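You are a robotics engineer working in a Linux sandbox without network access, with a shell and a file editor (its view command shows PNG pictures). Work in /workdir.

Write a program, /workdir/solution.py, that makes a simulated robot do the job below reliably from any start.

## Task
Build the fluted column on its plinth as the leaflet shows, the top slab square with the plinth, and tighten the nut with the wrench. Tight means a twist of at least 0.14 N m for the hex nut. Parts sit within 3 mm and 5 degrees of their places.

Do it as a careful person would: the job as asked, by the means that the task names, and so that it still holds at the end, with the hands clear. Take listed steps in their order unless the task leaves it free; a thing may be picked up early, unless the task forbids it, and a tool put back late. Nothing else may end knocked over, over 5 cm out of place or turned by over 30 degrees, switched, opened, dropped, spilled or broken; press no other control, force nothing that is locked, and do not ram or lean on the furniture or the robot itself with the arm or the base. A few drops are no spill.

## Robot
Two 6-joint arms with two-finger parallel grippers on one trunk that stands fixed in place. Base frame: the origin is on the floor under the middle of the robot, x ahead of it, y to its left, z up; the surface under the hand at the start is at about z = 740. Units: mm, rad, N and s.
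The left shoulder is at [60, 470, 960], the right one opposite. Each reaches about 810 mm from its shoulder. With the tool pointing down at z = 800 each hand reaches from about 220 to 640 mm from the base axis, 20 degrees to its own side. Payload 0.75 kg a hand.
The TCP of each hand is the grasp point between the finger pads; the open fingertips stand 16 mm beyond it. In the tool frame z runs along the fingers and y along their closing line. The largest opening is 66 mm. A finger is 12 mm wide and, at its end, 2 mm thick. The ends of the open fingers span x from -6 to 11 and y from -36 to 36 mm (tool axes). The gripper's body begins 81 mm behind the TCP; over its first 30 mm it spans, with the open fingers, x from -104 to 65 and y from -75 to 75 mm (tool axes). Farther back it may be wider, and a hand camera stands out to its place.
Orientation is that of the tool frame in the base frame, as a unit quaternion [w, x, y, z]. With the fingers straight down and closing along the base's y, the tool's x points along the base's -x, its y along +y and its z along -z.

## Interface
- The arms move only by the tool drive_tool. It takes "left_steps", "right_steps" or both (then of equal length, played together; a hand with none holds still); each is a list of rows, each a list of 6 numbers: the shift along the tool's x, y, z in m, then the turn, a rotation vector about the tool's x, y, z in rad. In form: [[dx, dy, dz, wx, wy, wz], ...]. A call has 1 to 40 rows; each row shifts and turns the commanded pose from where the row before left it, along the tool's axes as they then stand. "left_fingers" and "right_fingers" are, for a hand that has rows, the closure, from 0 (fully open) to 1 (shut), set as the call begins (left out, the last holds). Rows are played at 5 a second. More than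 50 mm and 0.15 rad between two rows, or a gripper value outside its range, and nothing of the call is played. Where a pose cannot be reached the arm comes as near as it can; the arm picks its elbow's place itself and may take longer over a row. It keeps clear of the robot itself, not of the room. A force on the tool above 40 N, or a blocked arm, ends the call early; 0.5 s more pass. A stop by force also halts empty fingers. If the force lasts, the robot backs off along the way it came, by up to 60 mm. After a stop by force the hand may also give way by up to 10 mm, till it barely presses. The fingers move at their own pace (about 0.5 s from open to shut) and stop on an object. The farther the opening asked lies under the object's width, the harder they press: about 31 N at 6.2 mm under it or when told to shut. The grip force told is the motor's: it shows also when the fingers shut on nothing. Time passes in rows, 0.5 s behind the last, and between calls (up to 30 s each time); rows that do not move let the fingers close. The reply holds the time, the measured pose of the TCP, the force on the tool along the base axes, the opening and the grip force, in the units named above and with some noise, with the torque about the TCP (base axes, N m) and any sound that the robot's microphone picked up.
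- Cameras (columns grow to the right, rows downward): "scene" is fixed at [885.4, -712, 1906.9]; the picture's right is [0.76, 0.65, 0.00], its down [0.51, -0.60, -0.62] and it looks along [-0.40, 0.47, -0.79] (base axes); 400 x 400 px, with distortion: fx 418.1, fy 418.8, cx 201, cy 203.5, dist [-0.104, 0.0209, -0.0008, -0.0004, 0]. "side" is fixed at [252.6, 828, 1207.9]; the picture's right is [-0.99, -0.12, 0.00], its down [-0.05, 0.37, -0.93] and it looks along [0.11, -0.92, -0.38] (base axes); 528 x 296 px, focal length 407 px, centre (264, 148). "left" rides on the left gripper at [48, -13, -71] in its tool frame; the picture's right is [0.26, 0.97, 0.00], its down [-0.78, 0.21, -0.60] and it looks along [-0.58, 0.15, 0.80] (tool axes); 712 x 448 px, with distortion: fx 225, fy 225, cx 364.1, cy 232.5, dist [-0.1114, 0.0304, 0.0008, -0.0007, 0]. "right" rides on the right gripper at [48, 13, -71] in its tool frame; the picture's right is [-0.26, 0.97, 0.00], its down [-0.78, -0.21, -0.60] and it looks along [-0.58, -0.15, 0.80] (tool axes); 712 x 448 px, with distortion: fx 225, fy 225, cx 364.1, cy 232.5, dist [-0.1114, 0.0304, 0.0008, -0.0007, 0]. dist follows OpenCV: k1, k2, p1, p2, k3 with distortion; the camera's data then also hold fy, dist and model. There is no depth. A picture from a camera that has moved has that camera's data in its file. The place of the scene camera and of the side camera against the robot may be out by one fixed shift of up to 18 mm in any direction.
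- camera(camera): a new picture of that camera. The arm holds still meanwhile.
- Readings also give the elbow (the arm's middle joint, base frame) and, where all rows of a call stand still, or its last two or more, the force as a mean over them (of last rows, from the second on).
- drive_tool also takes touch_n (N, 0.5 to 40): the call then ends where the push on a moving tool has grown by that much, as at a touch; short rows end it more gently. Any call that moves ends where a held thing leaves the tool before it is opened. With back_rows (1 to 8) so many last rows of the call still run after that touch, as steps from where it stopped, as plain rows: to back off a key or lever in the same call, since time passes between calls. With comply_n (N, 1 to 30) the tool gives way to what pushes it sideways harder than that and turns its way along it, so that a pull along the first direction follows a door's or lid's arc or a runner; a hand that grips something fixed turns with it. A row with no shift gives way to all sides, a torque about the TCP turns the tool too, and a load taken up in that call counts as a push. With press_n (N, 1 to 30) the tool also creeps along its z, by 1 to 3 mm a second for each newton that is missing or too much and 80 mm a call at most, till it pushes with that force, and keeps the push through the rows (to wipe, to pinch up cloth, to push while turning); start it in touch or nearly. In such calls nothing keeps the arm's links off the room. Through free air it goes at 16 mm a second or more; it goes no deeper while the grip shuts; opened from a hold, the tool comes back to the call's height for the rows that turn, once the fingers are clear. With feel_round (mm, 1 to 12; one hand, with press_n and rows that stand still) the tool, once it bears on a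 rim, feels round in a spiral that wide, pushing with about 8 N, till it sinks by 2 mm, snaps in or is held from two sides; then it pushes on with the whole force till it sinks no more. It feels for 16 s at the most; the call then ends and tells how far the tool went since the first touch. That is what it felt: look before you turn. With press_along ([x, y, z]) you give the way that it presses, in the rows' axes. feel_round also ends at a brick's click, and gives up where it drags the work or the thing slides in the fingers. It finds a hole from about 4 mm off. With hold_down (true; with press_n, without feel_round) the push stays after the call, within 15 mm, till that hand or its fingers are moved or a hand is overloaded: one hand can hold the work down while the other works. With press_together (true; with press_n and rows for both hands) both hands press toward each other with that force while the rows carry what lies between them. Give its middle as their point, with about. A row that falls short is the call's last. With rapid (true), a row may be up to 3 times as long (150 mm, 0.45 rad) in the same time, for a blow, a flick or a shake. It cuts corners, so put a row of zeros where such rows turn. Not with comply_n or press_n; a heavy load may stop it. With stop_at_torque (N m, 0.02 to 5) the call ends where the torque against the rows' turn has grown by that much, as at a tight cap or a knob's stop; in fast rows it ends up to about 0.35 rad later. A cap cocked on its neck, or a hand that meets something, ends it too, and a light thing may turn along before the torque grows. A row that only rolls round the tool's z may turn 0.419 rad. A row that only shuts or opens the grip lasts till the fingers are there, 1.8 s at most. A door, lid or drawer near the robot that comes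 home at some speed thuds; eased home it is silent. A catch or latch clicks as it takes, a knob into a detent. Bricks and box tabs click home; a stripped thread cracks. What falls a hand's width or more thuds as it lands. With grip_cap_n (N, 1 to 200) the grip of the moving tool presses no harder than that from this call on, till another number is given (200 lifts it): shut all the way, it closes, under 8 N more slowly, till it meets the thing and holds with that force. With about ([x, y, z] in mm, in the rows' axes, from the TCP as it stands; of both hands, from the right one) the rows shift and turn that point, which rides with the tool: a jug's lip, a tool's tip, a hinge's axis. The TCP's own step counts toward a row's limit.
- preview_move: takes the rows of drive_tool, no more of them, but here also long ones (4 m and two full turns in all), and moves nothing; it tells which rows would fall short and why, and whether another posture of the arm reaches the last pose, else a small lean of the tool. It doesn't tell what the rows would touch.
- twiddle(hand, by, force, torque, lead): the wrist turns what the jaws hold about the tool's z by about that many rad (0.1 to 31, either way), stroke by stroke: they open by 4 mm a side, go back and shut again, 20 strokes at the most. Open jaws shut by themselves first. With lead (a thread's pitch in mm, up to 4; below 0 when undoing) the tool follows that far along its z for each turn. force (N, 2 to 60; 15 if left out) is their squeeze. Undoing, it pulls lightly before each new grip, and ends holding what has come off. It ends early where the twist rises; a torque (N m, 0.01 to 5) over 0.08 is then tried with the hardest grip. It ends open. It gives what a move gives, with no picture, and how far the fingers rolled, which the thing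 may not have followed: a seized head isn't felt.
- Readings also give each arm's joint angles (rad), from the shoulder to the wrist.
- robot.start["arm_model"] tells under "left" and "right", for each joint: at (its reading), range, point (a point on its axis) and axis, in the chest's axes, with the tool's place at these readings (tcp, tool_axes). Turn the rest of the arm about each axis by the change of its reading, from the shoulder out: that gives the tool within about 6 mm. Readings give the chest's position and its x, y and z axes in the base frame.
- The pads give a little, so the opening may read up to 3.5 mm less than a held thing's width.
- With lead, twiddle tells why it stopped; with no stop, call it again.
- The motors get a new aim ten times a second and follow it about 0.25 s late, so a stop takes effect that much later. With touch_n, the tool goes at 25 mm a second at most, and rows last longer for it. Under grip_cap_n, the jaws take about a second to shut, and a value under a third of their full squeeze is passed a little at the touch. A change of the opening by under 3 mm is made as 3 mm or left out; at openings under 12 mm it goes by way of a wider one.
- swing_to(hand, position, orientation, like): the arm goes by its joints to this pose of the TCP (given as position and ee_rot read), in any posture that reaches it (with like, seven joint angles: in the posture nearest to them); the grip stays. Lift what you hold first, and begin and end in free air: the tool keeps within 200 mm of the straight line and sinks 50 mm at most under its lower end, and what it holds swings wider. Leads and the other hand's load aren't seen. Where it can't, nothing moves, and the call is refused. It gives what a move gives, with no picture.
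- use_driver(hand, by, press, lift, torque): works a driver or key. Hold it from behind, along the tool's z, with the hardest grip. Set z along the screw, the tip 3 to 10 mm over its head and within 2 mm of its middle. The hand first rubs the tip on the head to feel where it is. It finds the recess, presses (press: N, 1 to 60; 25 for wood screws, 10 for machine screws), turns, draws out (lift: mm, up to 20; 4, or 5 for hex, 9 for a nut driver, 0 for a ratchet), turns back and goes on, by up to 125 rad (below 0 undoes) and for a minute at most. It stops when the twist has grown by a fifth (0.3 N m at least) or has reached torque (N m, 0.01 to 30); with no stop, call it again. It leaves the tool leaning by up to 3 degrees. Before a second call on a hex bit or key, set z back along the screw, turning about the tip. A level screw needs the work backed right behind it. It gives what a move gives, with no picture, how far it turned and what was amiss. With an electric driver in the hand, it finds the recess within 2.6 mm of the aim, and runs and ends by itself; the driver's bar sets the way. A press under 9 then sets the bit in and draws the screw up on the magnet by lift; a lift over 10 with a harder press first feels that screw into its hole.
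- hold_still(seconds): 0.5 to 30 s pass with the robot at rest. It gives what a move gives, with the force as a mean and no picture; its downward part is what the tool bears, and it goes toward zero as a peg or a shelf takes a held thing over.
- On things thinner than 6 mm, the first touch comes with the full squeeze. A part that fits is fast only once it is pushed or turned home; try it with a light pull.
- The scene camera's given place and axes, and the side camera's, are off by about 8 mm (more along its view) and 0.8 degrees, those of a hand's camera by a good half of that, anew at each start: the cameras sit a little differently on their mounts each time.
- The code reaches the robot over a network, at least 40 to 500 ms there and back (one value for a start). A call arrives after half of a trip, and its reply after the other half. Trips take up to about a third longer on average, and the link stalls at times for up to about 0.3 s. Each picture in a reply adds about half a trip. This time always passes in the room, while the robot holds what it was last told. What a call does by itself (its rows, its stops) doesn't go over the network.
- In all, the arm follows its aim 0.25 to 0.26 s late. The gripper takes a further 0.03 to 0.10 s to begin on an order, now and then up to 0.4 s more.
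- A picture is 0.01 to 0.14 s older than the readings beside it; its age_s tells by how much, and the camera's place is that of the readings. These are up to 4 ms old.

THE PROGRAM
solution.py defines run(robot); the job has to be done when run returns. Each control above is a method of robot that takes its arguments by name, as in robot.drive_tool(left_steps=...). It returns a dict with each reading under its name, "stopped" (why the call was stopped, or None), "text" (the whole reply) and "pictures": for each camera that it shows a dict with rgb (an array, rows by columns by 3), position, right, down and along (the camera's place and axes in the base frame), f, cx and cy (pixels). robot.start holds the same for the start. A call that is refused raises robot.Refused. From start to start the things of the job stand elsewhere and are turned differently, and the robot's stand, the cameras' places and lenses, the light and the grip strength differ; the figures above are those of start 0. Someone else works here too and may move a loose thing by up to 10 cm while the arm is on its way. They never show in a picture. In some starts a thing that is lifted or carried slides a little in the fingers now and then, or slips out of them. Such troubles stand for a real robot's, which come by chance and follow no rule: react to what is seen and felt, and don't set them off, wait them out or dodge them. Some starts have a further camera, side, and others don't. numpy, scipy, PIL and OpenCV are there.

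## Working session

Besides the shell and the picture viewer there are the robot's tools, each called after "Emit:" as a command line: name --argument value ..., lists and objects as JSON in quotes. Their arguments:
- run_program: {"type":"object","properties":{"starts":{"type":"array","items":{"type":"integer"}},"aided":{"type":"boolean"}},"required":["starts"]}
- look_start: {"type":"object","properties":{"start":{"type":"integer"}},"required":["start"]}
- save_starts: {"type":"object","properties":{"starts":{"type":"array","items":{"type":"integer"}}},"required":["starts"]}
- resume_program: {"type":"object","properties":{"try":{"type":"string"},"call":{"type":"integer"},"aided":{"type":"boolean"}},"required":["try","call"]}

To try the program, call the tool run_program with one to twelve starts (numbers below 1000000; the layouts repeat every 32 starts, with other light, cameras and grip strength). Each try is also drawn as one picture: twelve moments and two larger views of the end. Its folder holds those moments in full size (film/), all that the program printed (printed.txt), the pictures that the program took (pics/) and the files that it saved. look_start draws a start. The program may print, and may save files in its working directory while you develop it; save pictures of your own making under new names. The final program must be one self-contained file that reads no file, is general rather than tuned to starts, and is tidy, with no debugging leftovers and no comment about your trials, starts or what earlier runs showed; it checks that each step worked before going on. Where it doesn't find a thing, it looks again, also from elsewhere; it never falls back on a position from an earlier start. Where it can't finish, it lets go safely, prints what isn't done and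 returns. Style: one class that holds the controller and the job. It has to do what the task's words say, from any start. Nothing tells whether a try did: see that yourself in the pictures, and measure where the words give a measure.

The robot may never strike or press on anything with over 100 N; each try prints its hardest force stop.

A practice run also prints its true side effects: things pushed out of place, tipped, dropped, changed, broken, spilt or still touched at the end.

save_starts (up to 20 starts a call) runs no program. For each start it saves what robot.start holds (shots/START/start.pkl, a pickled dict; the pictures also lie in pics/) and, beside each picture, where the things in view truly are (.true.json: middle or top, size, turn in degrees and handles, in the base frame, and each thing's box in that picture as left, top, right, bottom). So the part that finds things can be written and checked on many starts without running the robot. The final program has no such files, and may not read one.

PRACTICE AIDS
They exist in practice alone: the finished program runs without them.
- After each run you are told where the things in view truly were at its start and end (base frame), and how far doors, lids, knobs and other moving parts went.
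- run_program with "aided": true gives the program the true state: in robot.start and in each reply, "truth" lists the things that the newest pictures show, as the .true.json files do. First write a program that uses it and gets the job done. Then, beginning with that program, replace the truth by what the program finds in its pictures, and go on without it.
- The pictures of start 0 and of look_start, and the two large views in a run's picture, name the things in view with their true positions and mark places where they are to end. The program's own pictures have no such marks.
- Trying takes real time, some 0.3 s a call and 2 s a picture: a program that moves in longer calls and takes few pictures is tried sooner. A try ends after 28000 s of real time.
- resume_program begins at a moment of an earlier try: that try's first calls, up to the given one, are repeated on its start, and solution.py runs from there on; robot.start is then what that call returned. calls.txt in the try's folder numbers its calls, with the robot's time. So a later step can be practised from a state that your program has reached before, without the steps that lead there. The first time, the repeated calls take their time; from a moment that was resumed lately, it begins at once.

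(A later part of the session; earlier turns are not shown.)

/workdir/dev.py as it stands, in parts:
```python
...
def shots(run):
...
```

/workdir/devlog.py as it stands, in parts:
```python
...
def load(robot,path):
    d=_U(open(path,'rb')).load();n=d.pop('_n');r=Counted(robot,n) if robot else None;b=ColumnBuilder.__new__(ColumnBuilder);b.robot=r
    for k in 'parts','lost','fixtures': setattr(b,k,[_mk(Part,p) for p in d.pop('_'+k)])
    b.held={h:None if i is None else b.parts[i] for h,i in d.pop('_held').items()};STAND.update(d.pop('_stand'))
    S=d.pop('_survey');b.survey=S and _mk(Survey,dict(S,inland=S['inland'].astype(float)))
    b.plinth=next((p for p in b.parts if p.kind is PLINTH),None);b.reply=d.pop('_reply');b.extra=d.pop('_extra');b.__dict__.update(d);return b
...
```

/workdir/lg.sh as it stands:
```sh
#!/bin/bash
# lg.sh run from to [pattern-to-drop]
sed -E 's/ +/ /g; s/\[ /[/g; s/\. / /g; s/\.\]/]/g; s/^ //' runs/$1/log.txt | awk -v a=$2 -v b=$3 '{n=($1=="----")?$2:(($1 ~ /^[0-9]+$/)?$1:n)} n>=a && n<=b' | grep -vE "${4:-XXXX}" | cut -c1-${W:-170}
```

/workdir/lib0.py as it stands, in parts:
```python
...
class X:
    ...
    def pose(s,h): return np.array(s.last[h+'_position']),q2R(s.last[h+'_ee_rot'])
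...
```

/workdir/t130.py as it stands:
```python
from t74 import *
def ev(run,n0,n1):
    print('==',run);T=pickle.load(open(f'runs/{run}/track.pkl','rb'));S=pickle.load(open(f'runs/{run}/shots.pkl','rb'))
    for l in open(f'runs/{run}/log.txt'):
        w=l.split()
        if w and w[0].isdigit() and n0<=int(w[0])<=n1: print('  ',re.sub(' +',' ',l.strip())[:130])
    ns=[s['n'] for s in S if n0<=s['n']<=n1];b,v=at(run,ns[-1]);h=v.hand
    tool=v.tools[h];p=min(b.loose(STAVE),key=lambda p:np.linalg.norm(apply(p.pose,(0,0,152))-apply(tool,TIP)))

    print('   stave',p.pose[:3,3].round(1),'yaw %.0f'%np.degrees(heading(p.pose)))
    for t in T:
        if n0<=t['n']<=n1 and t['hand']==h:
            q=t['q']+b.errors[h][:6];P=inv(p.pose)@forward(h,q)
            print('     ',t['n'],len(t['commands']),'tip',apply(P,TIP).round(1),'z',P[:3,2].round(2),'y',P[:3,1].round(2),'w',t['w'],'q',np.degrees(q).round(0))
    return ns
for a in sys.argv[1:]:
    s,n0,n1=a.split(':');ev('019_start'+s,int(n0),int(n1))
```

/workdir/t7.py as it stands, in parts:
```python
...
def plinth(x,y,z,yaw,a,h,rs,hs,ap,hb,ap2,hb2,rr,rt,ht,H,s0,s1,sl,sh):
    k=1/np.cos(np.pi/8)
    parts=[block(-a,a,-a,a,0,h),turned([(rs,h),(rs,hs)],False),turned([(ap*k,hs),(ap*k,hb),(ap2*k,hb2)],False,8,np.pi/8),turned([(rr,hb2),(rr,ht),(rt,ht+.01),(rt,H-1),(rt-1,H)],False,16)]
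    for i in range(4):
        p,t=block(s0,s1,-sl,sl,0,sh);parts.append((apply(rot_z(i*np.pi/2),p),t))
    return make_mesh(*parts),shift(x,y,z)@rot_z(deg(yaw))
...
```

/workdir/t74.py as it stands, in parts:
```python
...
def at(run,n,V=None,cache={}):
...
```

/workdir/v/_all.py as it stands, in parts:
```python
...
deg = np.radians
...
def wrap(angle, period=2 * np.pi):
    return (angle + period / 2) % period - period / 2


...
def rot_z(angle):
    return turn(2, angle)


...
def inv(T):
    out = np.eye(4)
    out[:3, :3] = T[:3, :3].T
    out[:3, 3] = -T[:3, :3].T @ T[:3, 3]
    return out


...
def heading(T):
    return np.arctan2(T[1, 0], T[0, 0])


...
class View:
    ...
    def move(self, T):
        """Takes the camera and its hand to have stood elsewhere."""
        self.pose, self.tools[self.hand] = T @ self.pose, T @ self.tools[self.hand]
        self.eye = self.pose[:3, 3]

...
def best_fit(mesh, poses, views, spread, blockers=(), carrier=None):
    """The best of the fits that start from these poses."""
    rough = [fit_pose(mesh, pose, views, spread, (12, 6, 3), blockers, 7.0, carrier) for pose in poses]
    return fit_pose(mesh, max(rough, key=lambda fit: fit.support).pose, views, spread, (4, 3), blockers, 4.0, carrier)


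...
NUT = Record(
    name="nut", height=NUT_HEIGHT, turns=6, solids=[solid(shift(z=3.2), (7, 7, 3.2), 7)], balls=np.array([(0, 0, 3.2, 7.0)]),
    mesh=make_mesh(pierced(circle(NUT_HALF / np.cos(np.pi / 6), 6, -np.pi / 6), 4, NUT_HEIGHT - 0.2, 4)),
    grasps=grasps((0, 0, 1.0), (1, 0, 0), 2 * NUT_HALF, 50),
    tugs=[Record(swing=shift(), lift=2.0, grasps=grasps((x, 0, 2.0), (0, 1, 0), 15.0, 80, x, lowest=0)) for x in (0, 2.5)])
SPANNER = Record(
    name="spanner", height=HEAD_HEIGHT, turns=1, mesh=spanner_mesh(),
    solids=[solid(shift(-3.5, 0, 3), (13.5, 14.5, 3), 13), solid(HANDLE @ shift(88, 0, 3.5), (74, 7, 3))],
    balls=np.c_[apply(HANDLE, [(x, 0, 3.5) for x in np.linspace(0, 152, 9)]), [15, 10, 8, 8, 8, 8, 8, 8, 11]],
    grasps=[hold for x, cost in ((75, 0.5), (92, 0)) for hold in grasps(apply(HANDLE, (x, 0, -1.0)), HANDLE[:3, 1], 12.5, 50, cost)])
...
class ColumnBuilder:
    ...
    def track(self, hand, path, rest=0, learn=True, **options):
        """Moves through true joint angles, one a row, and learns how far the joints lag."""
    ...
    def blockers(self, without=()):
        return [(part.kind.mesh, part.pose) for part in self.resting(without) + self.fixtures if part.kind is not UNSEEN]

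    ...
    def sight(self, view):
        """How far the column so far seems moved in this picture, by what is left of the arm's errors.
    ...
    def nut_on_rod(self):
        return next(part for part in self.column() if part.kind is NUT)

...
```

View /workdir/v/a.png

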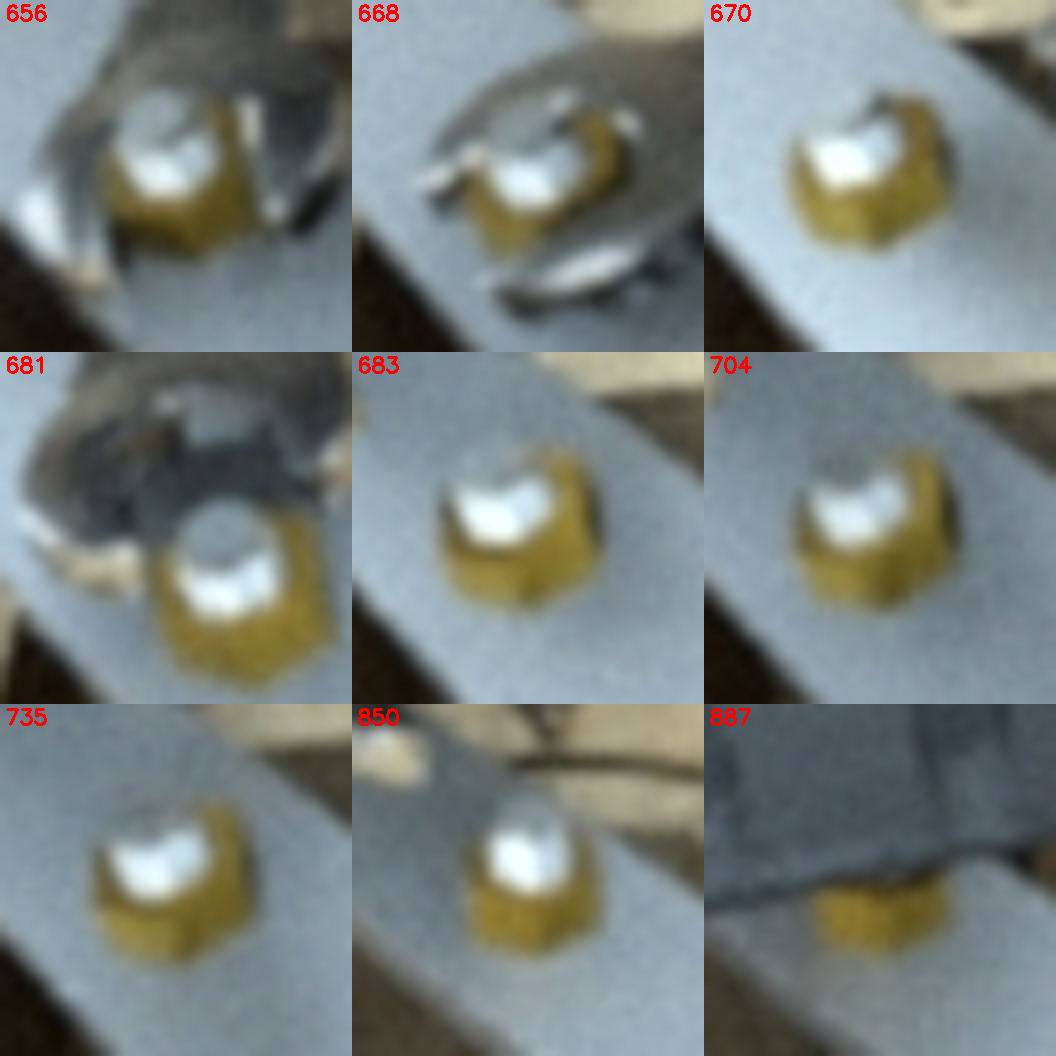

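```bash
cd /workdir && cat > t135.py <<'E'
from t74 import *
rows=[]
for f in sorted(glob.glob('runs/01[78]_start*/log.txt'))[int(sys.argv[1])::2]:
    run=f.split('/')[1];L=open(f).read().splitlines()
    ns=[int(l.split()[0]) for l in L if ' recount ' in l]
    if not ns: continue
    S=pickle.load(open(f'runs/{run}/shots.pkl','rb'));have={s['n']:s for s in S}
    for n in ns[:5]:
        if n not in have or n+1 not in have or n+2 not in have: continue
        try:
            b,w=at(run,n+2);b,o=at(run,n+1)
        except Exception as e: print(run,n,e);continue
        if o.hand==w.hand or not b.held[o.hand]: continue
        nut=b.nut_on_rod();t=[t for t in have[n]['truth']+have[n+1]['truth'] if 'nut' in t['name']]
        if not t: continue
        sp=b.held[o.hand];true=deg(t[0]['yaw']);G=heading(b.plinth.pose)
        out=[];vs=[]
        for v in w,o:
            T=v.tools[o.hand]@sp.in_hand;Lc=b.sight(v);v.move(inv(Lc));vs.append(v)
        others=b.blockers([nut])+[(SPANNER.mesh,o.tools[o.hand]@sp.in_hand)]
        for V in [w],[o],[w,o]:
            fit=best_fit(NUT.mesh,[nut.pose@rot_z(a) for a in deg([0,20,-20])],V,[0.7,0.7,1.5,0.03,0.03,0.2],others)
            out.append('%+4.0f(%.2f n%d)'%(np.degrees(wrap(heading(fit.pose)-true,np.pi/3)),fit.score,fit.count))
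        print(run[1:3],run[-3:],n,'reck %+3.0f'%np.degrees(wrap(heading(nut.pose)-true,np.pi/3)),*out,'d %.0f %.0f'%tuple(np.linalg.norm(v.eye-nut.pose[:3,3]) for v in vs),flush=True)
E
(timeout 280 python3 t135.py 0 > v/o0.txt 2>&1 &) ; timeout 280 python3 t135.py 1 > v/o1.txt 2>&1; sleep 5; cat v/o0.txt v/o1.txt
```

```text
17 171 1179 reck  -3   -2(0.67 n53)   -2(0.71 n17)   -2(0.67 n70) d 173 200
17 171 1205 reck  -4   -2(0.69 n54)  -17(0.54 n18)   -3(0.64 n74) d 171 198
17 176 797 reck  -3   +1(0.60 n55)  +17(0.59 n40)   +0(0.59 n93) d 162 188
17 182 1235 reck  -4   -1(0.63 n54)  -11(0.54 n30)   -0(0.60 n81) d 176 192
18 193 741 reck  -4   +2(0.69 n46)   -8(0.57 n48)   -1(0.65 n102) d 187 169
18 193 760 reck  -4   -2(0.68 n44)  -12(0.71 n48)   +0(0.67 n104) d 185 169
18 205 1120 reck  -4   -0(0.66 n60)  -17(0.71 n23)   +1(0.63 n84) d 157 187
18 215 957 reck  -3   -3(0.66 n59)   -3(0.00 n0)   -3(0.66 n59) d 161 193
18 215 988 reck  -4   -5(0.61 n58)   -4(0.00 n0)   -5(0.61 n58) d 159 195
18 218 664 reck  -4   +1(0.77 n47)  -11(0.62 n33)   -3(0.66 n78) d 175 174
18 222 957 reck  -3   +2(0.74 n51)  -17(0.75 n16)   +1(0.74 n65) d 158 198
17 169 710 reck  -3   -3(0.68 n60)  -22(0.58 n24)   -2(0.61 n89) d 162 190
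17 169 741 reck  -4   -1(0.68 n61)   -0(0.64 n40)   -3(0.65 n101) d 159 187
17 169 763 reck  -5   +2(0.67 n62)   -2(0.61 n33)   -0(0.62 n95) d 158 181
17 179 1027 reck  -4   +1(0.69 n51)  -25(0.93 n1)   +2(0.68 n54) d 169 205
17 179 1049 reck  -5   +1(0.76 n49)   -4(0.53 n5)   -3(0.69 n54) d 167 200
17 189 882 reck  -4   +3(0.63 n54)   -3(0.62 n18)   +4(0.62 n71) d 170 199
18 206 727 reck  -4   +1(0.80 n53)  -12(0.69 n26)   +2(0.76 n83) d 154 185
18 214 1021 reck  -4   +2(0.71 n47)   -7(0.88 n1)   +2(0.68 n50) d 171 202
18 217 904 reck  -5   -1(0.74 n52)   -5(0.00 n0)   -1(0.74 n52) d 181 191
18 219 764 reck  -4   -0(0.67 n59)   -4(0.00 n0)   -0(0.67 n59) d 159 184
18 219 786 reck  -4   -5(0.67 n58)   -4(0.00 n0)   -5(0.67 n58) d 157 169
18 219 808 reck  -4   +2(0.70 n59)   -2(0.75 n13)   +2(0.71 n72) d 157 162
18 219 945 reck +13  +14(0.63 n51)  +13(0.00 n0)  +14(0.63 n51) d 176 183
18 219 966 reck  -1   -1(0.60 n53)   -1(0.00 n0)   -1(0.60 n53) d 174 170
```

```bash
cd /workdir && W=170 ./lg.sh 019_start230 283 312 "zzz" | sed -E 's/ +/ /g'; W=170 ./lg.sh 019_start230 478 492 "zzz"| sed -E 's/ +/ /g';  W=170 ./lg.sh 019_start230 561 575 "zzz"| sed -E 's/ +/ /g'; echo; W=330 ./lg.sh 019_start235 138 160 "zzz"| sed -E 's/ +/ /g'; grep "^ 241.*take_stock" runs/019_start235/log.txt | cut -c 200-420; W=170 ./lg.sh 019_start235 603 615 "zzz"| sed -E 's/ +/ /g'; python3 t130.py 230:484:489 235:143:155 235:603:614 2>&1 | grep -v "check\|Look\|take" | cut -c1-130
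```

```text
288 510s check stave score 0.61 n203 moved [0.5 -0.9 0.4 0 0 -0.3]
290 512s check stave score 0.58 n437 moved [0.4 0 0.1 0.1 0 -2.1]
294 519s take stave left w28.8 lean -70 cost 23.2 width 27.7 at [783 205 740]
301 534s gauge score 0.53 n411 doubt [0.4 0.4 0.1] moved [-4.5 -3 0.9 -1.1 1.3 2.6] local [0 0 0]
303 538s guide z6.0 calls 2 off [1.2 0.2 -1.3 -0.2 -0.4 -0.1] F[-5 6 1]
304 540s guide z0.0 calls 1 off [0.4 -1.3 0.3 -0.2 -0.1 -0.1] F[-7 8 1]
Looking again, because the stave did not stay where it was put.
---- 307 544s cpu 38 next: ['fit the stave'] (in doubt)
310 550s free_hand right
481 871s check stave score 0.57 n296 moved [-1.9 0.7 0.9 0.1 0.5 0.5]
483 873s check stave score 0.60 n639 moved [-1.7 0.1 -1.2 0 -0 1.2]
!! call 489 drive_tool stopped in row 4 (right hand): the held thing left the tool; the commanded pose is now the measured one []
Looking again, because the right arm was stopped: stopped in row 4 (right hand): the held thing left the tool; the commanded pose is now the measured one.
---- 489 882s cpu 66 next: ['fit the stave'] (in doubt)
564 1025s check stave score 0.62 n305 moved [0.1 0.2 0.4 -0.1 -0.2 2.8]
566 1027s check stave score 0.61 n650 moved [-2.3 0.1 1.4 -0 0.1 1.6]
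Looking again, because the stave is not between the fingers.
---- 572 1036s cpu 82 next: ['fit the stave'] (in doubt)

138 234s find_workplace plinth [461.9 40.5 739.6] G [0 0 0] fixtures [('leaflet', [771.0, -151.0]), ('rack', [432.0, 280.0]), ('tool board', [307.0, 71.0])]
138 234s take_stock 20 views fitted 1 missing [] | stave[643, 360, 820] stave[418, 427, 821] stave[588, 97, 821] stave[440, 165, 821] stave[330, 379, 820] stave[279, 233, 821] flared[464, -186, 748] top sl[491, -388, 747] neck r[304, -331, 746] base r[293, -157, 751] spanne[290, 95, 761] strap[582, -41, 743] stave[435, 137, 747]
142 258s check stave score 0.46 n178 moved [1.2 0.5 0.3 -0.3 -0.1 0.2]
144 260s check stave score 0.44 n395 moved [0.6 -0.2 0.2 -0 -0.2 0.8]
147 266s take stave left w31.2 lean -20 cost 7.3 width 30.0 at [321 -153 775]
154 286s gauge score 0.42 n383 doubt [0.3 0.2 0.2] moved [-3.5 0.7 0.3 0.2 3 5.9] local [-0.3 0.6 -1.2]
!! call 155 drive_tool stopped in row 8 (left hand): the held thing left the tool; the commanded pose is now the measured one []
Looking again, because the left arm was stopped: stopped in row 8 (left hand): the held thing left the tool; the commanded pose is now the measured one.
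---- 155 290s cpu 24 next: ['fit the base ring'] (in doubt)
8] neck r[304, -331, 745] top sl[491, -388, 747] base r[293, -157, 751] spanne[290, 95, 762] strap[582, -41, 743] stave[435, 137, 747] stave[596, 519, 750]/ nut[340, 7, 748]
609 1092s check stave score 0.47 n170 moved [1.2 -0.3 0.3 -0.2 -1.7 -1.7]
611 1094s check stave score 0.50 n350 moved [-0.6 0 -0.1 -0.1 0.3 -0.6]
Looking again, because the stave is not between the fingers.
---- 613 1098s cpu 96 next: ['fit the stave'] (in doubt)
== 019_start230
Traceback (most recent call last):
  File "/workdir/t130.py", line 17, in <module>
    s,n0,n1=a.split(':');ev('019_start'+s,int(n0),int(n1))
                         ~~^^^^^^^^^^^^^^^^^^^^^^^^^^^^^^^
  File "/workdir/t130.py", line 7, in ev
    ns=[s['n'] for s in S if n0<=s['n']<=n1];b,v=at(run,ns[-1]);h=v.hand
                                                        ~~^^^^
IndexError: list index out of range
```

```bash
cd /workdir && for s in 224 233; do awk '/next: \[.fit the stave/{exit} {print}' runs/019_start$s/log.txt | grep -v "take_stock\|find_work\|check" | sed -E 's/ +/ /g' | cut -c1-130 | head -22; done; W=170 ./lg.sh 019_start226 575 604 "zzz"| sed -E 's/ +/ /g' | tail -8; W=170 ./lg.sh 019_start234 375 395 "zzz"| sed -E 's/ +/ /g' | tail -6; sed -n 1,143p src/40_find.py | grep -n "def shapes" -A32
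```

```text
/workdir/runs/019_start224
---- 0 0s cpu 1 next: ['fit the base ring'] (in doubt)
 80 141s take base ring right w15.5 lean -30 cost 4.8 width 14.1 at [ 310. -179. 740.]
 84 150s gauge score 0.50 n344 doubt [0.1 0.1 0.2] moved [ 0.1 2.4 2.3 -0.1 2.4 1.1] local [-0. 0.6 -0.6]
 87 154s guide z33.0 calls 3 off [ 0.3 0.2 -0.6 0.1 -0.1 0.1] F[-6. -8. 2.]
 88 154s gauge score 0.53 n327 doubt [0.2 0.1 0.2] moved [-0.6 0.4 -6.1 4.9 -2.3 -2.3] local [ 0.2 0.4 -0. ]
 90 158s guide z31.3 calls 2 off [ 0. 0.3 0.7 -0.2 0.1 0. ] F[2. 2. 2.]
 94 164s guide z24.1 calls 4 off [ 1.4 0.6 -1.2 0.3 0. 0.2] F[-1. -2. 2.]
 97 168s let_go off [ 2.7 0.4 2.6 -0.6 2.3 0.6] 
Could not fit the base ring this time.
---- 103 176s cpu 17 next: ['fit the base ring']
 119 200s take base ring left w15.5 lean -30 cost 7.2 width 13.2 at [412. -7. 766.]
 122 201s gauge score 0.54 n390 doubt [0.1 0.1 0.1] moved [ 0.1 -2. 1. 1.3 0.6 2.8] local [ 0.4 1.3 -1. ]
 123 204s guide z33.0 calls 1 off [-0.4 0. -1. 0.1 0.1 0.3] F[-4. 7. 2.]
 124 204s gauge score 0.47 n374 doubt [0.1 0.1 0.1] moved [ 0.2 -0.1 -0. -0.2 0.1 0.1] local [ 0.6 0.3 -0.8]
 128 209s guide z31.3 calls 4 off [-0.1 0.5 -0.4 0.2 -0.3 0.2] F[-3. 4. 1.]
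 130 213s guide z24.4 calls 2 off [-0.7 -0. 0.8 0.1 0.1 -0.3] F[3. 0. 6.]
 133 218s let_go off [-0.3 0.5 0.3 -0.1 0. -1.6] 
/workdir/runs/019_start233
---- 0 0s cpu 1 next: ['fit the base ring'] (in doubt)
 80 133s take base ring right w15.5 lean -30 cost 5.1 width 14.0 at [ 287. -117. 739.]
 84 142s gauge score 0.64 n332 doubt [0.1 0.1 0.2] moved [ 0.5 0.4 3.4 -4.3 4.4 -2.2] local [-0.3 0.9 0.4]
 87 147s guide z33.0 calls 3 off [ 0.9 0.5 -1. 0. -0.3 0. ] F[-3. -4. 2.]
 88 147s gauge score 0.60 n326 doubt [0.1 0.1 0.1] moved [ 0. -0.1 -0.1 -0. -0.1 0.1] local [-0.4 0.9 0.7]
 91 150s guide z31.3 calls 3 off [ 0.4 -0.2 0.1 0. 0.2 0.4] F[ -8. -10. 0.]
 93 153s guide z25.2 calls 2 off [-0.1 -0.2 0.1 -0. -0.1 -0.1] F[-3. -7. 4.]
 96 158s let_go off [ 1.6 -0.8 1.7 0.1 2. -1.3] 
Could not fit the base ring this time.
---- 105 172s cpu 17 next: ['fit the base ring']
 116 192s take base ring right w15.5 lean -30 cost 11.4 width 12.9 at [462. 44. 763.]
 119 194s gauge score 0.65 n333 doubt [0.1 0.1 0.1] moved [ 0.5 0.6 2.5 0.1 2.6 -0.8] local [0.1 0.5 0.5]
 121 197s guide z33.0 calls 2 off [-0.6 -0.7 0.5 0.3 -0.1 0.4] F[ 2. 4. -3.]
 122 197s gauge score 0.65 n325 doubt [0.1 0.1 0.1] moved [ 0. -0.1 -0. 0. -0. -0.1] local [-0.1 0.5 0.8]
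 133 209s guide z31.3 calls 11 off [ 0.4 -0.3 -0.5 0.1 0.1 1.6] F[-2. -1. -4.]
 134 211s guide z24.1 calls 1 off [-0.8 -0.5 0.2 -0.1 -0.1 -0.1] F[2. 1. 3.]
 137 216s let_go off [-0.4 -0.7 -0.1 0.1 -0. -1. ] 
603 1046s take_stock 20 views fitted 14 missing [] | spanne[230, 41, 759] nut[411, -284, 741]
122:    def shapes(self, kind, level, count, known=(), least=0.08):
123-        """Poses, clear of the known things, at which a kind's shape from above stands out in its colour, lying on this level."""
124-        colour, step = LOOKS[kind.name]
125-        rest = levelled(kind.mesh, rot_y(-np.pi / 2) if kind is STAVE else np.eye(4), level)
126-        rest = shift(*-apply(rest, kind.mesh.middle)[:2]) @ rest
127-        z = level if colour is COVERED else level + 0.8 * (12 if kind is STAVE else kind.height)
128-        layer = self.layer(z, colour) * outside(known) * (self.inland > (0 if colour in (COVERED, STEEL) else -40))
129-        if colour is not COVERED:
130-            layer = layer * WITHIN_REACH * (self.layer(z, BARE) < 0.3)
131-        best, yaws = np.zeros(CELLS, np.float32), np.zeros(CELLS)
132-        for yaw in deg(np.arange(0, 360 / max(kind.turns, 2), step)):
133-            fit = cv2.filter2D(layer.astype(np.float32), -1, stencil(kind.mesh, rot_z(yaw) @ rest), borderType=cv2.BORDER_CONSTANT)
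134-            yaws[fit > best], best = yaw, np.maximum(best, fit)
135-        return [shift(*place_of(cell)) @ rot_z(yaws[cell]) @ rest
136-                for cell in peaks(best, max(least, 0.5 * best.max()), count, max(14, kind.mesh.radius / 3))]
137-
138-    def posts(self, level, known):
139-        """Poses of upright staves wherever something of wood stands on this level, clear of the known things."""
140-        wood = np.array([self.layer(level + z, WOOD) for z in (55, 85, 115, 145)])
141-        wood = cv2.GaussianBlur(((wood.mean(0) + wood.min(0)) / 2) ** 2, (0, 0), 1.8) * outside(known) * (self.inland > -10)
142-        wood *= wood == ndimage.maximum_filter(wood, 7)
143-        return [shift(*place_of(cell), level) for cell in peaks(wood, 0.4, 12, 14)]
```

```bash
cd /workdir && awk '/^----.* 902s/{f=1} /^----.* 1152s/{exit} f' runs/019_start226/log.txt | grep -v still_there | sed -E 's/ +/ /g' | cut -c1-140 | head -24; awk '/^----.* 646s/{f=1} /^----.* 871s/{exit} f' runs/019_start234/log.txt | grep -v still_there | sed -E 's/ +/ /g' | cut -c1-140 | head -8; head -c 600 runs/019_start226/calls.txt; cat > t136.py <<'E'
from t74 import *
T=pickle.load(open('runs/019_start226/track.pkl','rb'))
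for t in T:
    if 900<t['t']<950: print(t['n'],t['hand'],len(t['commands']),t['held'],t['w'],np.degrees(t['q']).round())
E
python3 t136.py | tail -14
```

```text
---- 523 902s cpu 61 next: ['fit the nut'] (in doubt)
 526 910s free_hand left
 531 924s gauge score 0.72 n58 doubt [0.2 0.4 0.5] moved [-0. 0. -0.3 0. 0. -0.1] local [0. 0. 0.]
 532 927s guide z6.0 calls 1 off [ 1.2 0.8 1.3 0.1 -0.1 -0. ] F[ 2. -0. 3.]
 533 929s guide z0.0 calls 1 off [ 1.2 0.7 1.5 0.1 -0.1 0.1] F[1. 0. 2.]
 536 933s let_go off [ 0.7 -0.5 -0.2 -1.3 0. -0.8] 
 539 939s free_hand right
 603 1046s take_stock 20 views fitted 14 missing [] | spanne[230, 41, 759] nut[411, -284, 741]
 612 1067s inspect_nut score 0.73 n259 tilt 0 z 1.4 
 616 1074s check nut score 0.72 n71 moved [ 0.1 0.6 -0.2 0. -0. -1.1]
 618 1077s check nut score 0.75 n148 moved [ 0.2 1.2 -1.1 0. -0. 0.2]
 622 1083s take nut right w13.0 lean -30 cost 4.0 width 12.0 at [ 412. -285. 738.]
 629 1097s gauge score 0.65 n111 doubt [0.3 0.3 0.1] moved [-0.2 0.6 0.9 0.7 -1.8 2.3] local [-0.2 -0. 0.6]
 633 1102s gauge score 0.71 n95 doubt [0.3 0.3 0.2] moved [ 0.8 1. -0.5 1.3 -1.8 -3.7] local [0.7 0.6 0.4]
 633 1102s watch dist 173 elev 17 az-own 142
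 641 1113s guide z212.5 calls 8 off [-0.4 -0.1 -0.1 0.2 0.7 -0.2] F[-1. -1. -4.]
 642 1115s guide z205.3 calls 1 off [ 0.7 -1.9 5. -0.3 -0.4 0. ] F[9. 7. 2.]
 644 1115s gauge score 0.70 n93 doubt [0.3 0.4 0.2] moved [ 0.2 -0.4 0.1 -0.1 -0.7 -1.8] local [1.1 0.6 0.7]
 645 1121s guide z205.3 calls 1 off [-0.1 1.1 2.9 0.3 -0.1 -0.1] F[15. 13. 3.]
 647 1121s gauge score 0.69 n93 doubt [0.3 0.3 0.2] moved [-0.2 -0.8 0.4 -1.3 2.6 0.1] local [0.9 0.7 0.7]
 648 1124s guide z216.0 calls 1 off [ 0.6 -0. 1.9 -0. -0.2 -0. ] F[13. 12. 2.]
 650 1124s gauge score 0.68 n93 doubt [0.3 0.3 0.2] moved [-0.3 0.6 -0.2 1. 0.4 1.7] local [1.1 0.4 0.6]
 657 1133s guide z212.5 calls 7 off [ 0.5 -0.4 0.2 0.4 -0.1 -0.2] F[-10. -10. -3.]
 658 1135s guide z205.3 calls 1 off [ 1.8 0.1 4.3 0.4 -0.4 -0.1] F[ 8. 5. 14.]
---- 337 646s cpu 39 next: ['fit the flared ring']
 343 660s check flared ring score 0.59 n274 moved [-0.7 1. 0.2 0. 0. 0.3]
 345 663s check flared ring score 0.57 n581 moved [ 0.1 -0. 0. 0. 0. -0.8]
 349 671s take flared ring right w15.7 lean -40 cost 3.8 width 13.7 at [ 496. -138. 739.]
 !! call 351 drive_tool stopped in row 5 (right hand): the held thing left the tool; the commanded pose is now the measured one []
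Looking again, because the right arm was stopped: stopped in row 5 (right hand): the held thing left the tool; the commanded pose is now the
---- 351 674s cpu 40 next: ['fit the flared ring'] (in doubt)
 356 684s free_hand right
1 0.9 s swing_to
2 3.0 s drive_tool
3 3.9 s swing_to
4 6.1 s drive_tool
5 6.3 s preview_move
6 9.6 s drive_tool
7 9.8 s preview_move
8 14.8 s drive_tool
9 15.0 s camera
10 15.4 s preview_move
11 19.9 s drive_tool
12 20.1 s camera
13 20.5 s preview_move
14 23.2 s drive_tool
15 23.4 s camera
16 23.8 s preview_move
17 27.7 s drive_tool
18 27.9 s camera
19 28.3 s preview_move
20 33.6 s drive_tool
21 33.8 s camera
22 34.2 s preview_move
23 40.7 s drive_tool
24 41.0 s camera
25 41.3 s preview_move
26 46.6 s drive_tool
27 46.9 s camera
28 47.2 s preview_move
29 50.5 s drive_tool
30 50.8 s camera
31 5521 right 25 nut 12.0 [ 48.  53.  24.  14.  98. -65.]
525 left 16 None 34.8 [ 16. -30. 112.   1.  82.   0.]
526 left 0 None 65.7 [ 16. -30. 112.   0.  82.   1.]
528 right 21 nut 12.0 [ 46.  46.  35.  19.  91. -70.]
530 right 32 nut 12.0 [ 33.  28. 109. -15.  44. 139.]
532 right 5 nut 12.0 [ 34.  30. 109. -16.  42. 140.]
533 right 5 nut 12.0 [ 34.  31. 109. -16.  41. 140.]
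534 right 0 None 19.2 [ 34.  31. 109. -16.  41. 140.]
535 right 8 None 19.2 [ 35.  25. 108. -14.  48. 139.]
538 right 17 None 19.2 [ 17. -30. 111.  -1.  82.   3.]
539 right 0 None 66.0 [ 17. -30. 111.  -0.  82.   3.]
541 left 12 None 65.7 [-46. -12. 116.  34.  99. -60.]
544 left 15 None 65.7 [  -8.   10.   66.    3.  102. -112.]
```

```bash
cd /workdir && wc -l src/*.py && cat src/30_parts.py
```

```text
   304 src/10_geom.py
    39 src/15_hand.py
   208 src/20_plan.py
   211 src/25_mesh.py
   177 src/30_parts.py
   143 src/40_find.py
   416 src/50_ctrl.py
   148 src/55_stock.py
   391 src/60_carry.py
   339 src/70_job.py
    85 src/80_run.py
  2461 total


# ---------------------------------------------------------------- the parts

@functools.lru_cache(maxsize=None)
def hand_mesh(width):
    return make_mesh(*[loft(finger_sections(width, side)) for side in (-1, 1)], block(-24, 24, -75, 75, -110, -75),
                     block(-35, 35, -35, 35, -220, -110))


def placed(part, pose):
    return apply(pose, part[0]), part[1]


def bulge(reach, radius):
    return [(reach - radius * (1 - np.cos(a)), radius * (1 + np.sin(a))) for a in np.linspace(-np.pi / 2, np.pi / 2, 9)]


STAVE_LENGTH, COLLAR, STAVE_HALF = 162.0, 125.3, 6.3
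SHAFT_OUTLINE = np.array([(0, 11.4), (0, -11.4), (9.7, -15.6), (11.3, -10.6), (12.3, -5.3), (12.6, 0), (12.3, 5.3),
                          (11.3, 10.6), (9.7, 15.6)]) - [STAVE_HALF, 0]
TENON_OUTLINE = np.array([(0, 11.4), (0, -11.4), (7, -14.4), (8.45, -9.8), (9.35, -4.9), (9.65, 0), (9.35, 4.9),
                          (8.45, 9.8), (7, 14.4)]) - [STAVE_HALF, 0]
# Level axes of a stave that lies on its back or its front, and how far below its middle the fingertips go then.
LYING = [(rot_y(np.pi / 2), 4.0), (rot_y(-np.pi / 2), 5.4)]
PLINTH_TOP, STEP_TOP, BOSS_TOP, ROD_TOP, SLOT_RADIUS = 24.0, 28.0, 47.0, 210.0, 35.3
TENON_TOP, COLLAR_TOP = STEP_TOP + STAVE_LENGTH, STEP_TOP + COLLAR
NUT_HEIGHT, NUT_HALF, PITCH, HEAD_HEIGHT = 6.5, 6.5, 1.25, 5.8
HANDLE = rot_z(deg(166.2)) @ shift(y=3.25)
ROUND = 16
BOARD_TOP, RAIL_TOP, PEG_TOP, RAILS, PEG = 5.0, 17.0, 18.5, (-20, 60), shift(25, -75)


def spanner_mesh():
    """The origin is where the nut sits in the open jaw, whose mouth faces along x."""
    outer = [(8.8, 7.5), (7.2, 10.5), (2.9, 13.1), (-3.3, 13.9), (-9.5, 12.2), (-15, 5.8), (-16.5, -3), (-12.5, -10.8),
             (-6.3, -14.8), (0.4, -14.7), (5.8, -11.9), (9.4, -7.6)]
    inner = [(9, 6.6), (6, 6.6), (2, 6.6), (-2, 6.6), (-4.8, 6.6), (-7.9, 2.8), (-7.9, -2.8), (-5.2, -6.6), (-3, -6.6),
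             (1, -6.6), (6, -6.6), (9.4, -6.6)]
    head = loft([[(*i, 0), (*i, HEAD_HEIGHT), (*o, HEAD_HEIGHT), (*o, 0)] for i, o in zip(inner, outer)])
    handle = loft([[(x, half * y, HEAD_HEIGHT / 2 + 1.5 * z) for y, z in circle(1, 12)]
                   for x, half in ((15, 8.7), (33, 6.85), (85, 5.65), (125, 5.3), (142, 6.1))])
    eye = turned([(7.35, -1.8), (10.1, -1.8), (10.1, 7.6), (7.35, 7.6)], count=20)
    return make_mesh(head, placed(handle, HANDLE), placed(eye, HANDLE @ shift(151.15, -0.25)))


def plinth_mesh():
    corner = 1 / np.cos(np.pi / 8)
    boss = turned([(28.4 * corner, STEP_TOP), (28.4 * corner, 42), (26.2 * corner, BOSS_TOP - 0.3)], False, 8, np.pi / 8)
    rod = turned([(3.7, BOSS_TOP), (3.7, 192.9), (4, 193), (4, ROD_TOP - 1), (3, ROD_TOP)], False, 16)
    strips = [placed(block(60.5, 74.7, -52, 52, 1, 15.2), rot_z(k * np.pi / 2)) for k in range(4)]
    return make_mesh(block(-60.2, 60.2, -60.2, 60.2, 1, PLINTH_TOP), turned([(41.2, PLINTH_TOP), (41.2, STEP_TOP)], False),
                     boss, rod, *strips)


def grasps(point, closing, width, steepest, cost=0.0, beyond=0.0, lowest=None, on=shift(), flat=None):
    """Holds with the fingertips at this point, the tool leaning about the closing line.

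    Their lower corner goes no deeper than the level lowest, which is the point's unless given.  All is in the axes of on.
    flat tells whether they suit only a part that lies on its side, or only one that does not."""
    holds = []
    for lean, flip in itertools.product(deg(np.arange(-steepest, steepest + 1, 10)), (-1, 1)):
        steep, rise = min(abs(lean), 1.4), max(TIP_HALF * abs(np.sin(lean)) - (0 if lowest is None else point[2] - lowest), 0)
        tip = frame(point, -UP, np.multiply(closing, flip)) @ shift(z=-rise) @ rot_y(lean) @ shift(z=beyond * abs(np.sin(lean)))
        holds.append(Record(tool=on @ tip @ shift(*-TIP), width=width, lean=lean, flat=flat,
                            cost=cost + 0.6 * steep ** 2 + 0.8 * np.clip(lean - 0.3, 0, 1.1)))
    return holds


def tug(width, lowest_tip, steepest, on, skew=0.0):
    """Holds for dragging a lying part.  Fingers that come askew open wider, and swing the part into line as they close."""
    opening = (width + 2 * TIP_HALF * abs(np.sin(skew))) / np.cos(skew)
    return Record(swing=on @ rot_z(skew) @ inv(on), lift=2.0,
                  grasps=grasps((0, 0, lowest_tip), (0, 1, 0), opening, steepest, 3 * abs(skew), on=on @ rot_z(skew)))


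def press(top):
    """Holds for dragging a lying part by pressing the fingertips on it, just under this pose."""
    return Record(swing=shift(), lift=-4.0,
                  grasps=[hold for yaw in deg(np.arange(0, 180, 30)) for hold in grasps((0, 0, 1.5), (0, 1, 0), 6.0, 50, 4.0, on=top @ rot_z(yaw))])


def ring_kind(name, mesh, inner, outer, height, level, lowest, rounding=None, turns=ROUND):
    rim = circle((inner + outer) / 2, 20)
    balls = np.c_[at_height(rim, height / 2), np.full(20, np.hypot(outer - inner, height) / 2)]
    body = solid(shift(z=height / 2), (outer, outer, height / 2), outer if rounding is None else rounding, outer - inner)
    holds = [hold for rise, cost in ((0, 0), (3.5, 4))
             for hold in grasps(((inner + outer) / 2, 0, level + rise), (1, 0, 0), outer - inner, 50, cost, lowest=lowest + rise)]
    return Record(name=name, mesh=mesh, solids=[body], balls=balls, height=height, turns=turns, inner=inner, outer=outer, grasps=holds)


def stave_grasps():
    """By the tenon's faces; by its edges, also askew; and by the shaft's edges from the front or the back.

    The edges slope, so the shallow holds that the table allows would squeeze a stave out of the fingers if it did not lie flat."""
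    holds = grasps((-1.5, 0, 151.5), (1, 0, 0), 9.6, 70, beyond=7.0)
    for steepest, beyond, flat in (130, 3.5, True), (80, 7.5, False):
        holds += grasps((0.7, 0, 152), (0, 1, 0), 28.8, steepest, cost=7.5, beyond=beyond, flat=flat)
    for skew in deg([-20, 20]):
        askew = grasps((0, 0, 0), (0, 1, 0), 27.0, 80, cost=9.5, beyond=8.0, on=shift(0.7, 0, 152) @ rot_z(skew))
        holds += [hold for hold in askew if abs(hold.lean) > 0.8]
    for (lying, depth), flat in zip(LYING, (None, True)):
        for along, cost in (81, 2.0), (22, 3.5):
            holds += grasps((0, 0, -depth), (0, 1, 0), 31.2, 40, cost, on=shift(z=along) @ lying, flat=flat)
    return holds + grasps((0, 0, -11.5), (0, 1, 0), 31.2, 40, 2.5, on=shift(z=81) @ LYING[1][0], flat=False)


# turns: in how many ways a part can lie turned about its z and look the same.
BASE_RING = ring_kind("base ring", make_mesh(turned([(42.3, 0), *bulge(57.8, 7.7), (49.2, 15.5), (49.2, 19.6), (42.3, 19.6)])),
                      42.3, 57.8, 20.0, 4.0, 2.0)
NECK_RING = ring_kind("neck ring", make_mesh(turned([(39.4, 0), *bulge(49.4, 4.7), (39.4, 9.4)])), 39.4, 49.4, 10.0, 2.5, 1.8)
FLARED_RING = ring_kind("flared ring", make_mesh(turned([(39.3, 0), (45.5, 0), (55, 13.5), (55, 15.8), (39.3, 15.8)])),
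                        39.3, 55.0, 16.0, 9.0, 7.0)
SLAB = ring_kind("top slab", make_mesh(pierced(circle(57.2 * np.sqrt(2), 4, -np.pi / 4), 39.3, 14, 12)),
                 39.3, 57.2, 14.0, 6.0, 5.0, rounding=0.0, turns=4)
SLAB.balls = np.vstack([SLAB.balls, np.c_[circle(66, 4, np.pi / 4), [7] * 4, [16] * 4]])
SLAB_TOP = COLLAR_TOP + NECK_RING.height + FLARED_RING.height + SLAB.height
STAVE = Record(
    name="stave", height=STAVE_LENGTH, turns=1,
    mesh=make_mesh(loft([at_height(SHAFT_OUTLINE, 0), at_height(SHAFT_OUTLINE, COLLAR),
                         at_height(TENON_OUTLINE, COLLAR + 0.2), at_height(TENON_OUTLINE, STAVE_LENGTH)])),
    solids=[solid(shift(z=COLLAR / 2), (STAVE_HALF, 14.8, COLLAR / 2), 3), solid(shift(-1.5, 0, 143.6), (4.8, 12.8, 18.4), 1)],
    balls=np.array([(0, y, z, 9) for y in (-7, 7) for z in np.linspace(8, 154, 8)], float),
    grasps=stave_grasps(),
    tugs=[tug(31.2, -depth, 60, shift(z=along) @ lying, skew) for lying, depth in LYING for along in (15, 62, 110) for skew in deg([0, -40, 40])]
    + [press(shift(z=along) @ lying @ shift(z=STAVE_HALF)) for lying, depth in LYING for along in (30, 78, 115)])
STRAP_TOP = SLAB_TOP + 5
STRAP = Record(
    name="strap", height=5.0, turns=2, mesh=make_mesh(pierced([(52, -14), (52, 14), (-52, 14), (-52, -14)], 4.3, 4.8, 4)),
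    solids=[solid(shift(z=2.5), (52, 14, 2.5))],
    balls=np.array([(x, y, 2.5, 7.5) for x in np.linspace(-45, 45, 6) for y in (-7, 7)]),
    grasps=[hold for x in (0, -14, 14) for hold in grasps((x, 0, 0.6), (0, 1, 0), 28.0, 50, abs(x) / 7)],
    tugs=[tug(28.0, 0.6, 50, shift(x)) for x in (36, 47)]
    + [tug(28.0, 0.6, 50, shift(x), skew) for x in (0, 15, 30) for skew in deg([-50, -35, 35, 50])]
    + [press(shift(x, 0, 4.8)) for x in (0, 30)])
NUT = Record(
    name="nut", height=NUT_HEIGHT, turns=6, solids=[solid(shift(z=3.2), (7, 7, 3.2), 7)], balls=np.array([(0, 0, 3.2, 7.0)]),
    mesh=make_mesh(pierced(circle(NUT_HALF / np.cos(np.pi / 6), 6, -np.pi / 6), 4, NUT_HEIGHT - 0.2, 4)),
    grasps=grasps((0, 0, 1.0), (1, 0, 0), 2 * NUT_HALF, 50),
    tugs=[Record(swing=shift(), lift=2.0, grasps=grasps((x, 0, 2.0), (0, 1, 0), 15.0, 80, x, lowest=0)) for x in (0, 2.5)])
SPANNER = Record(
    name="spanner", height=HEAD_HEIGHT, turns=1, mesh=spanner_mesh(),
    solids=[solid(shift(-3.5, 0, 3), (13.5, 14.5, 3), 13), solid(HANDLE @ shift(88, 0, 3.5), (74, 7, 3))],
    balls=np.c_[apply(HANDLE, [(x, 0, 3.5) for x in np.linspace(0, 152, 9)]), [15, 10, 8, 8, 8, 8, 8, 8, 11]],
    grasps=[hold for x, cost in ((75, 0.5), (92, 0)) for hold in grasps(apply(HANDLE, (x, 0, -1.0)), HANDLE[:3, 1], 12.5, 50, cost)])
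PLINTH = Record(
    name="plinth", turns=4, height=PLINTH_TOP, mesh=plinth_mesh(),
    solids=[solid(shift(z=7.5), (75, 52, 7.5)), solid(shift(z=7.5), (52, 75, 7.5)), solid(shift(z=12), (60, 60, PLINTH_TOP - 12)),
            solid(shift(z=BOSS_TOP / 2), (27.8, 27.8, BOSS_TOP / 2), 22), solid(shift(z=ROD_TOP / 2), (4, 4, ROD_TOP / 2), 4)])
ROD_TIP = make_mesh(turned([(4, SLAB_TOP - 8), (4, ROD_TOP - 1), (3, ROD_TOP)], False, 16))
BOARD = Record(
    name="tool board", turns=1, height=BOARD_TOP,
    mesh=make_mesh(block(-45, 45, -100, 100, 1, BOARD_TOP), *[block(-42.5, 42.5, y - 5, y + 5, BOARD_TOP, RAIL_TOP) for y in RAILS],
                   placed(turned([(4.7, BOARD_TOP), (4.7, PEG_TOP), (2.2, PEG_TOP), (2.2, 23)], False, 12), PEG)),
    solids=[solid(shift(), (45, 100, BOARD_TOP)), solid(PEG, (4.7, 4.7, PEG_TOP), 4.7), solid(PEG, (2.2, 2.2, 23), 2.2),
            *[solid(shift(y=y), (42.5, 5, RAIL_TOP)) for y in RAILS]])
RACK = Record(name="rack", turns=2, height=30.0, mesh=make_mesh(block(-125, 125, -60, 60, 1, 30)), solids=[solid(shift(), (126, 61, 30))])
LEAFLET = Record(
    name="leaflet", turns=2, height=0.0,
    mesh=make_mesh(loft([at_height([(-x, -210), (x, -210), (x, 210), (-x, 210)], z) for x, z in ((96, 1), (1, 265))])),
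    solids=[solid(shift(side * (53 - half), 0, 132) @ rot_y(-side * 0.345) @ shift(z=length - 143), (half, 214, length))
            for side in (-1, 1) for half, length in ((7, 143), (30, 95))])
SHAFT, CAPITAL = solid(shift(z=TENON_TOP / 2), (43, 43, TENON_TOP / 2), 43), solid(shift(z=SLAB_TOP - 12), (58, 58, 18))
LEAFLET_ORDER = [PLINTH, BASE_RING, STAVE, NECK_RING, FLARED_RING, SLAB, STRAP, NUT]
TOP_RINGS = LEAFLET_ORDER[3:6]
# Tightening drags the top of the column round a little, so slab and strap are laid this far ahead.
DRAG = deg(2.5)
# A part's place on the plinth, and how far off it may seem when it is seated: along x, y and z (mm), tilt and turn (degrees).
SEATS = {BASE_RING.name: (shift(z=PLINTH_TOP), [2.2, 2.2, 1.3, 1.05, 12]),
         STAVE.name: (shift(SLOT_RADIUS, 0, STEP_TOP), [3, 5.5, 8, 2.5, 11]),
         NECK_RING.name: (shift(z=COLLAR_TOP), [3, 3, 3, 3.5, 12]),
         FLARED_RING.name: (shift(z=COLLAR_TOP + NECK_RING.height), [3, 3, 3, 3.5, 12]),
         SLAB.name: (shift(z=SLAB_TOP - SLAB.height) @ rot_z(DRAG), [3, 3, 3, 3, 4.5]),
         STRAP.name: (shift(z=SLAB_TOP) @ rot_z(np.pi / 2 + DRAG), [3.5, 3.5, 4, 4, 3]),
         NUT.name: (shift(z=ROD_TOP - 4.7), [2.5, 2.5, 3, 12, 31])}
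TABLE_TOP, ROBOT_STAND = solid(shift(450, 0, -50), (900, 1100, 50)), solid(shift(-50, 0, 801), (228, 620, 31))
UNSEEN = Record(solids=[solid(shift(450, 0, 850), (900, 1100, 110)), solid(shift(800, 0, 850), (230, 1100, 165))])
```

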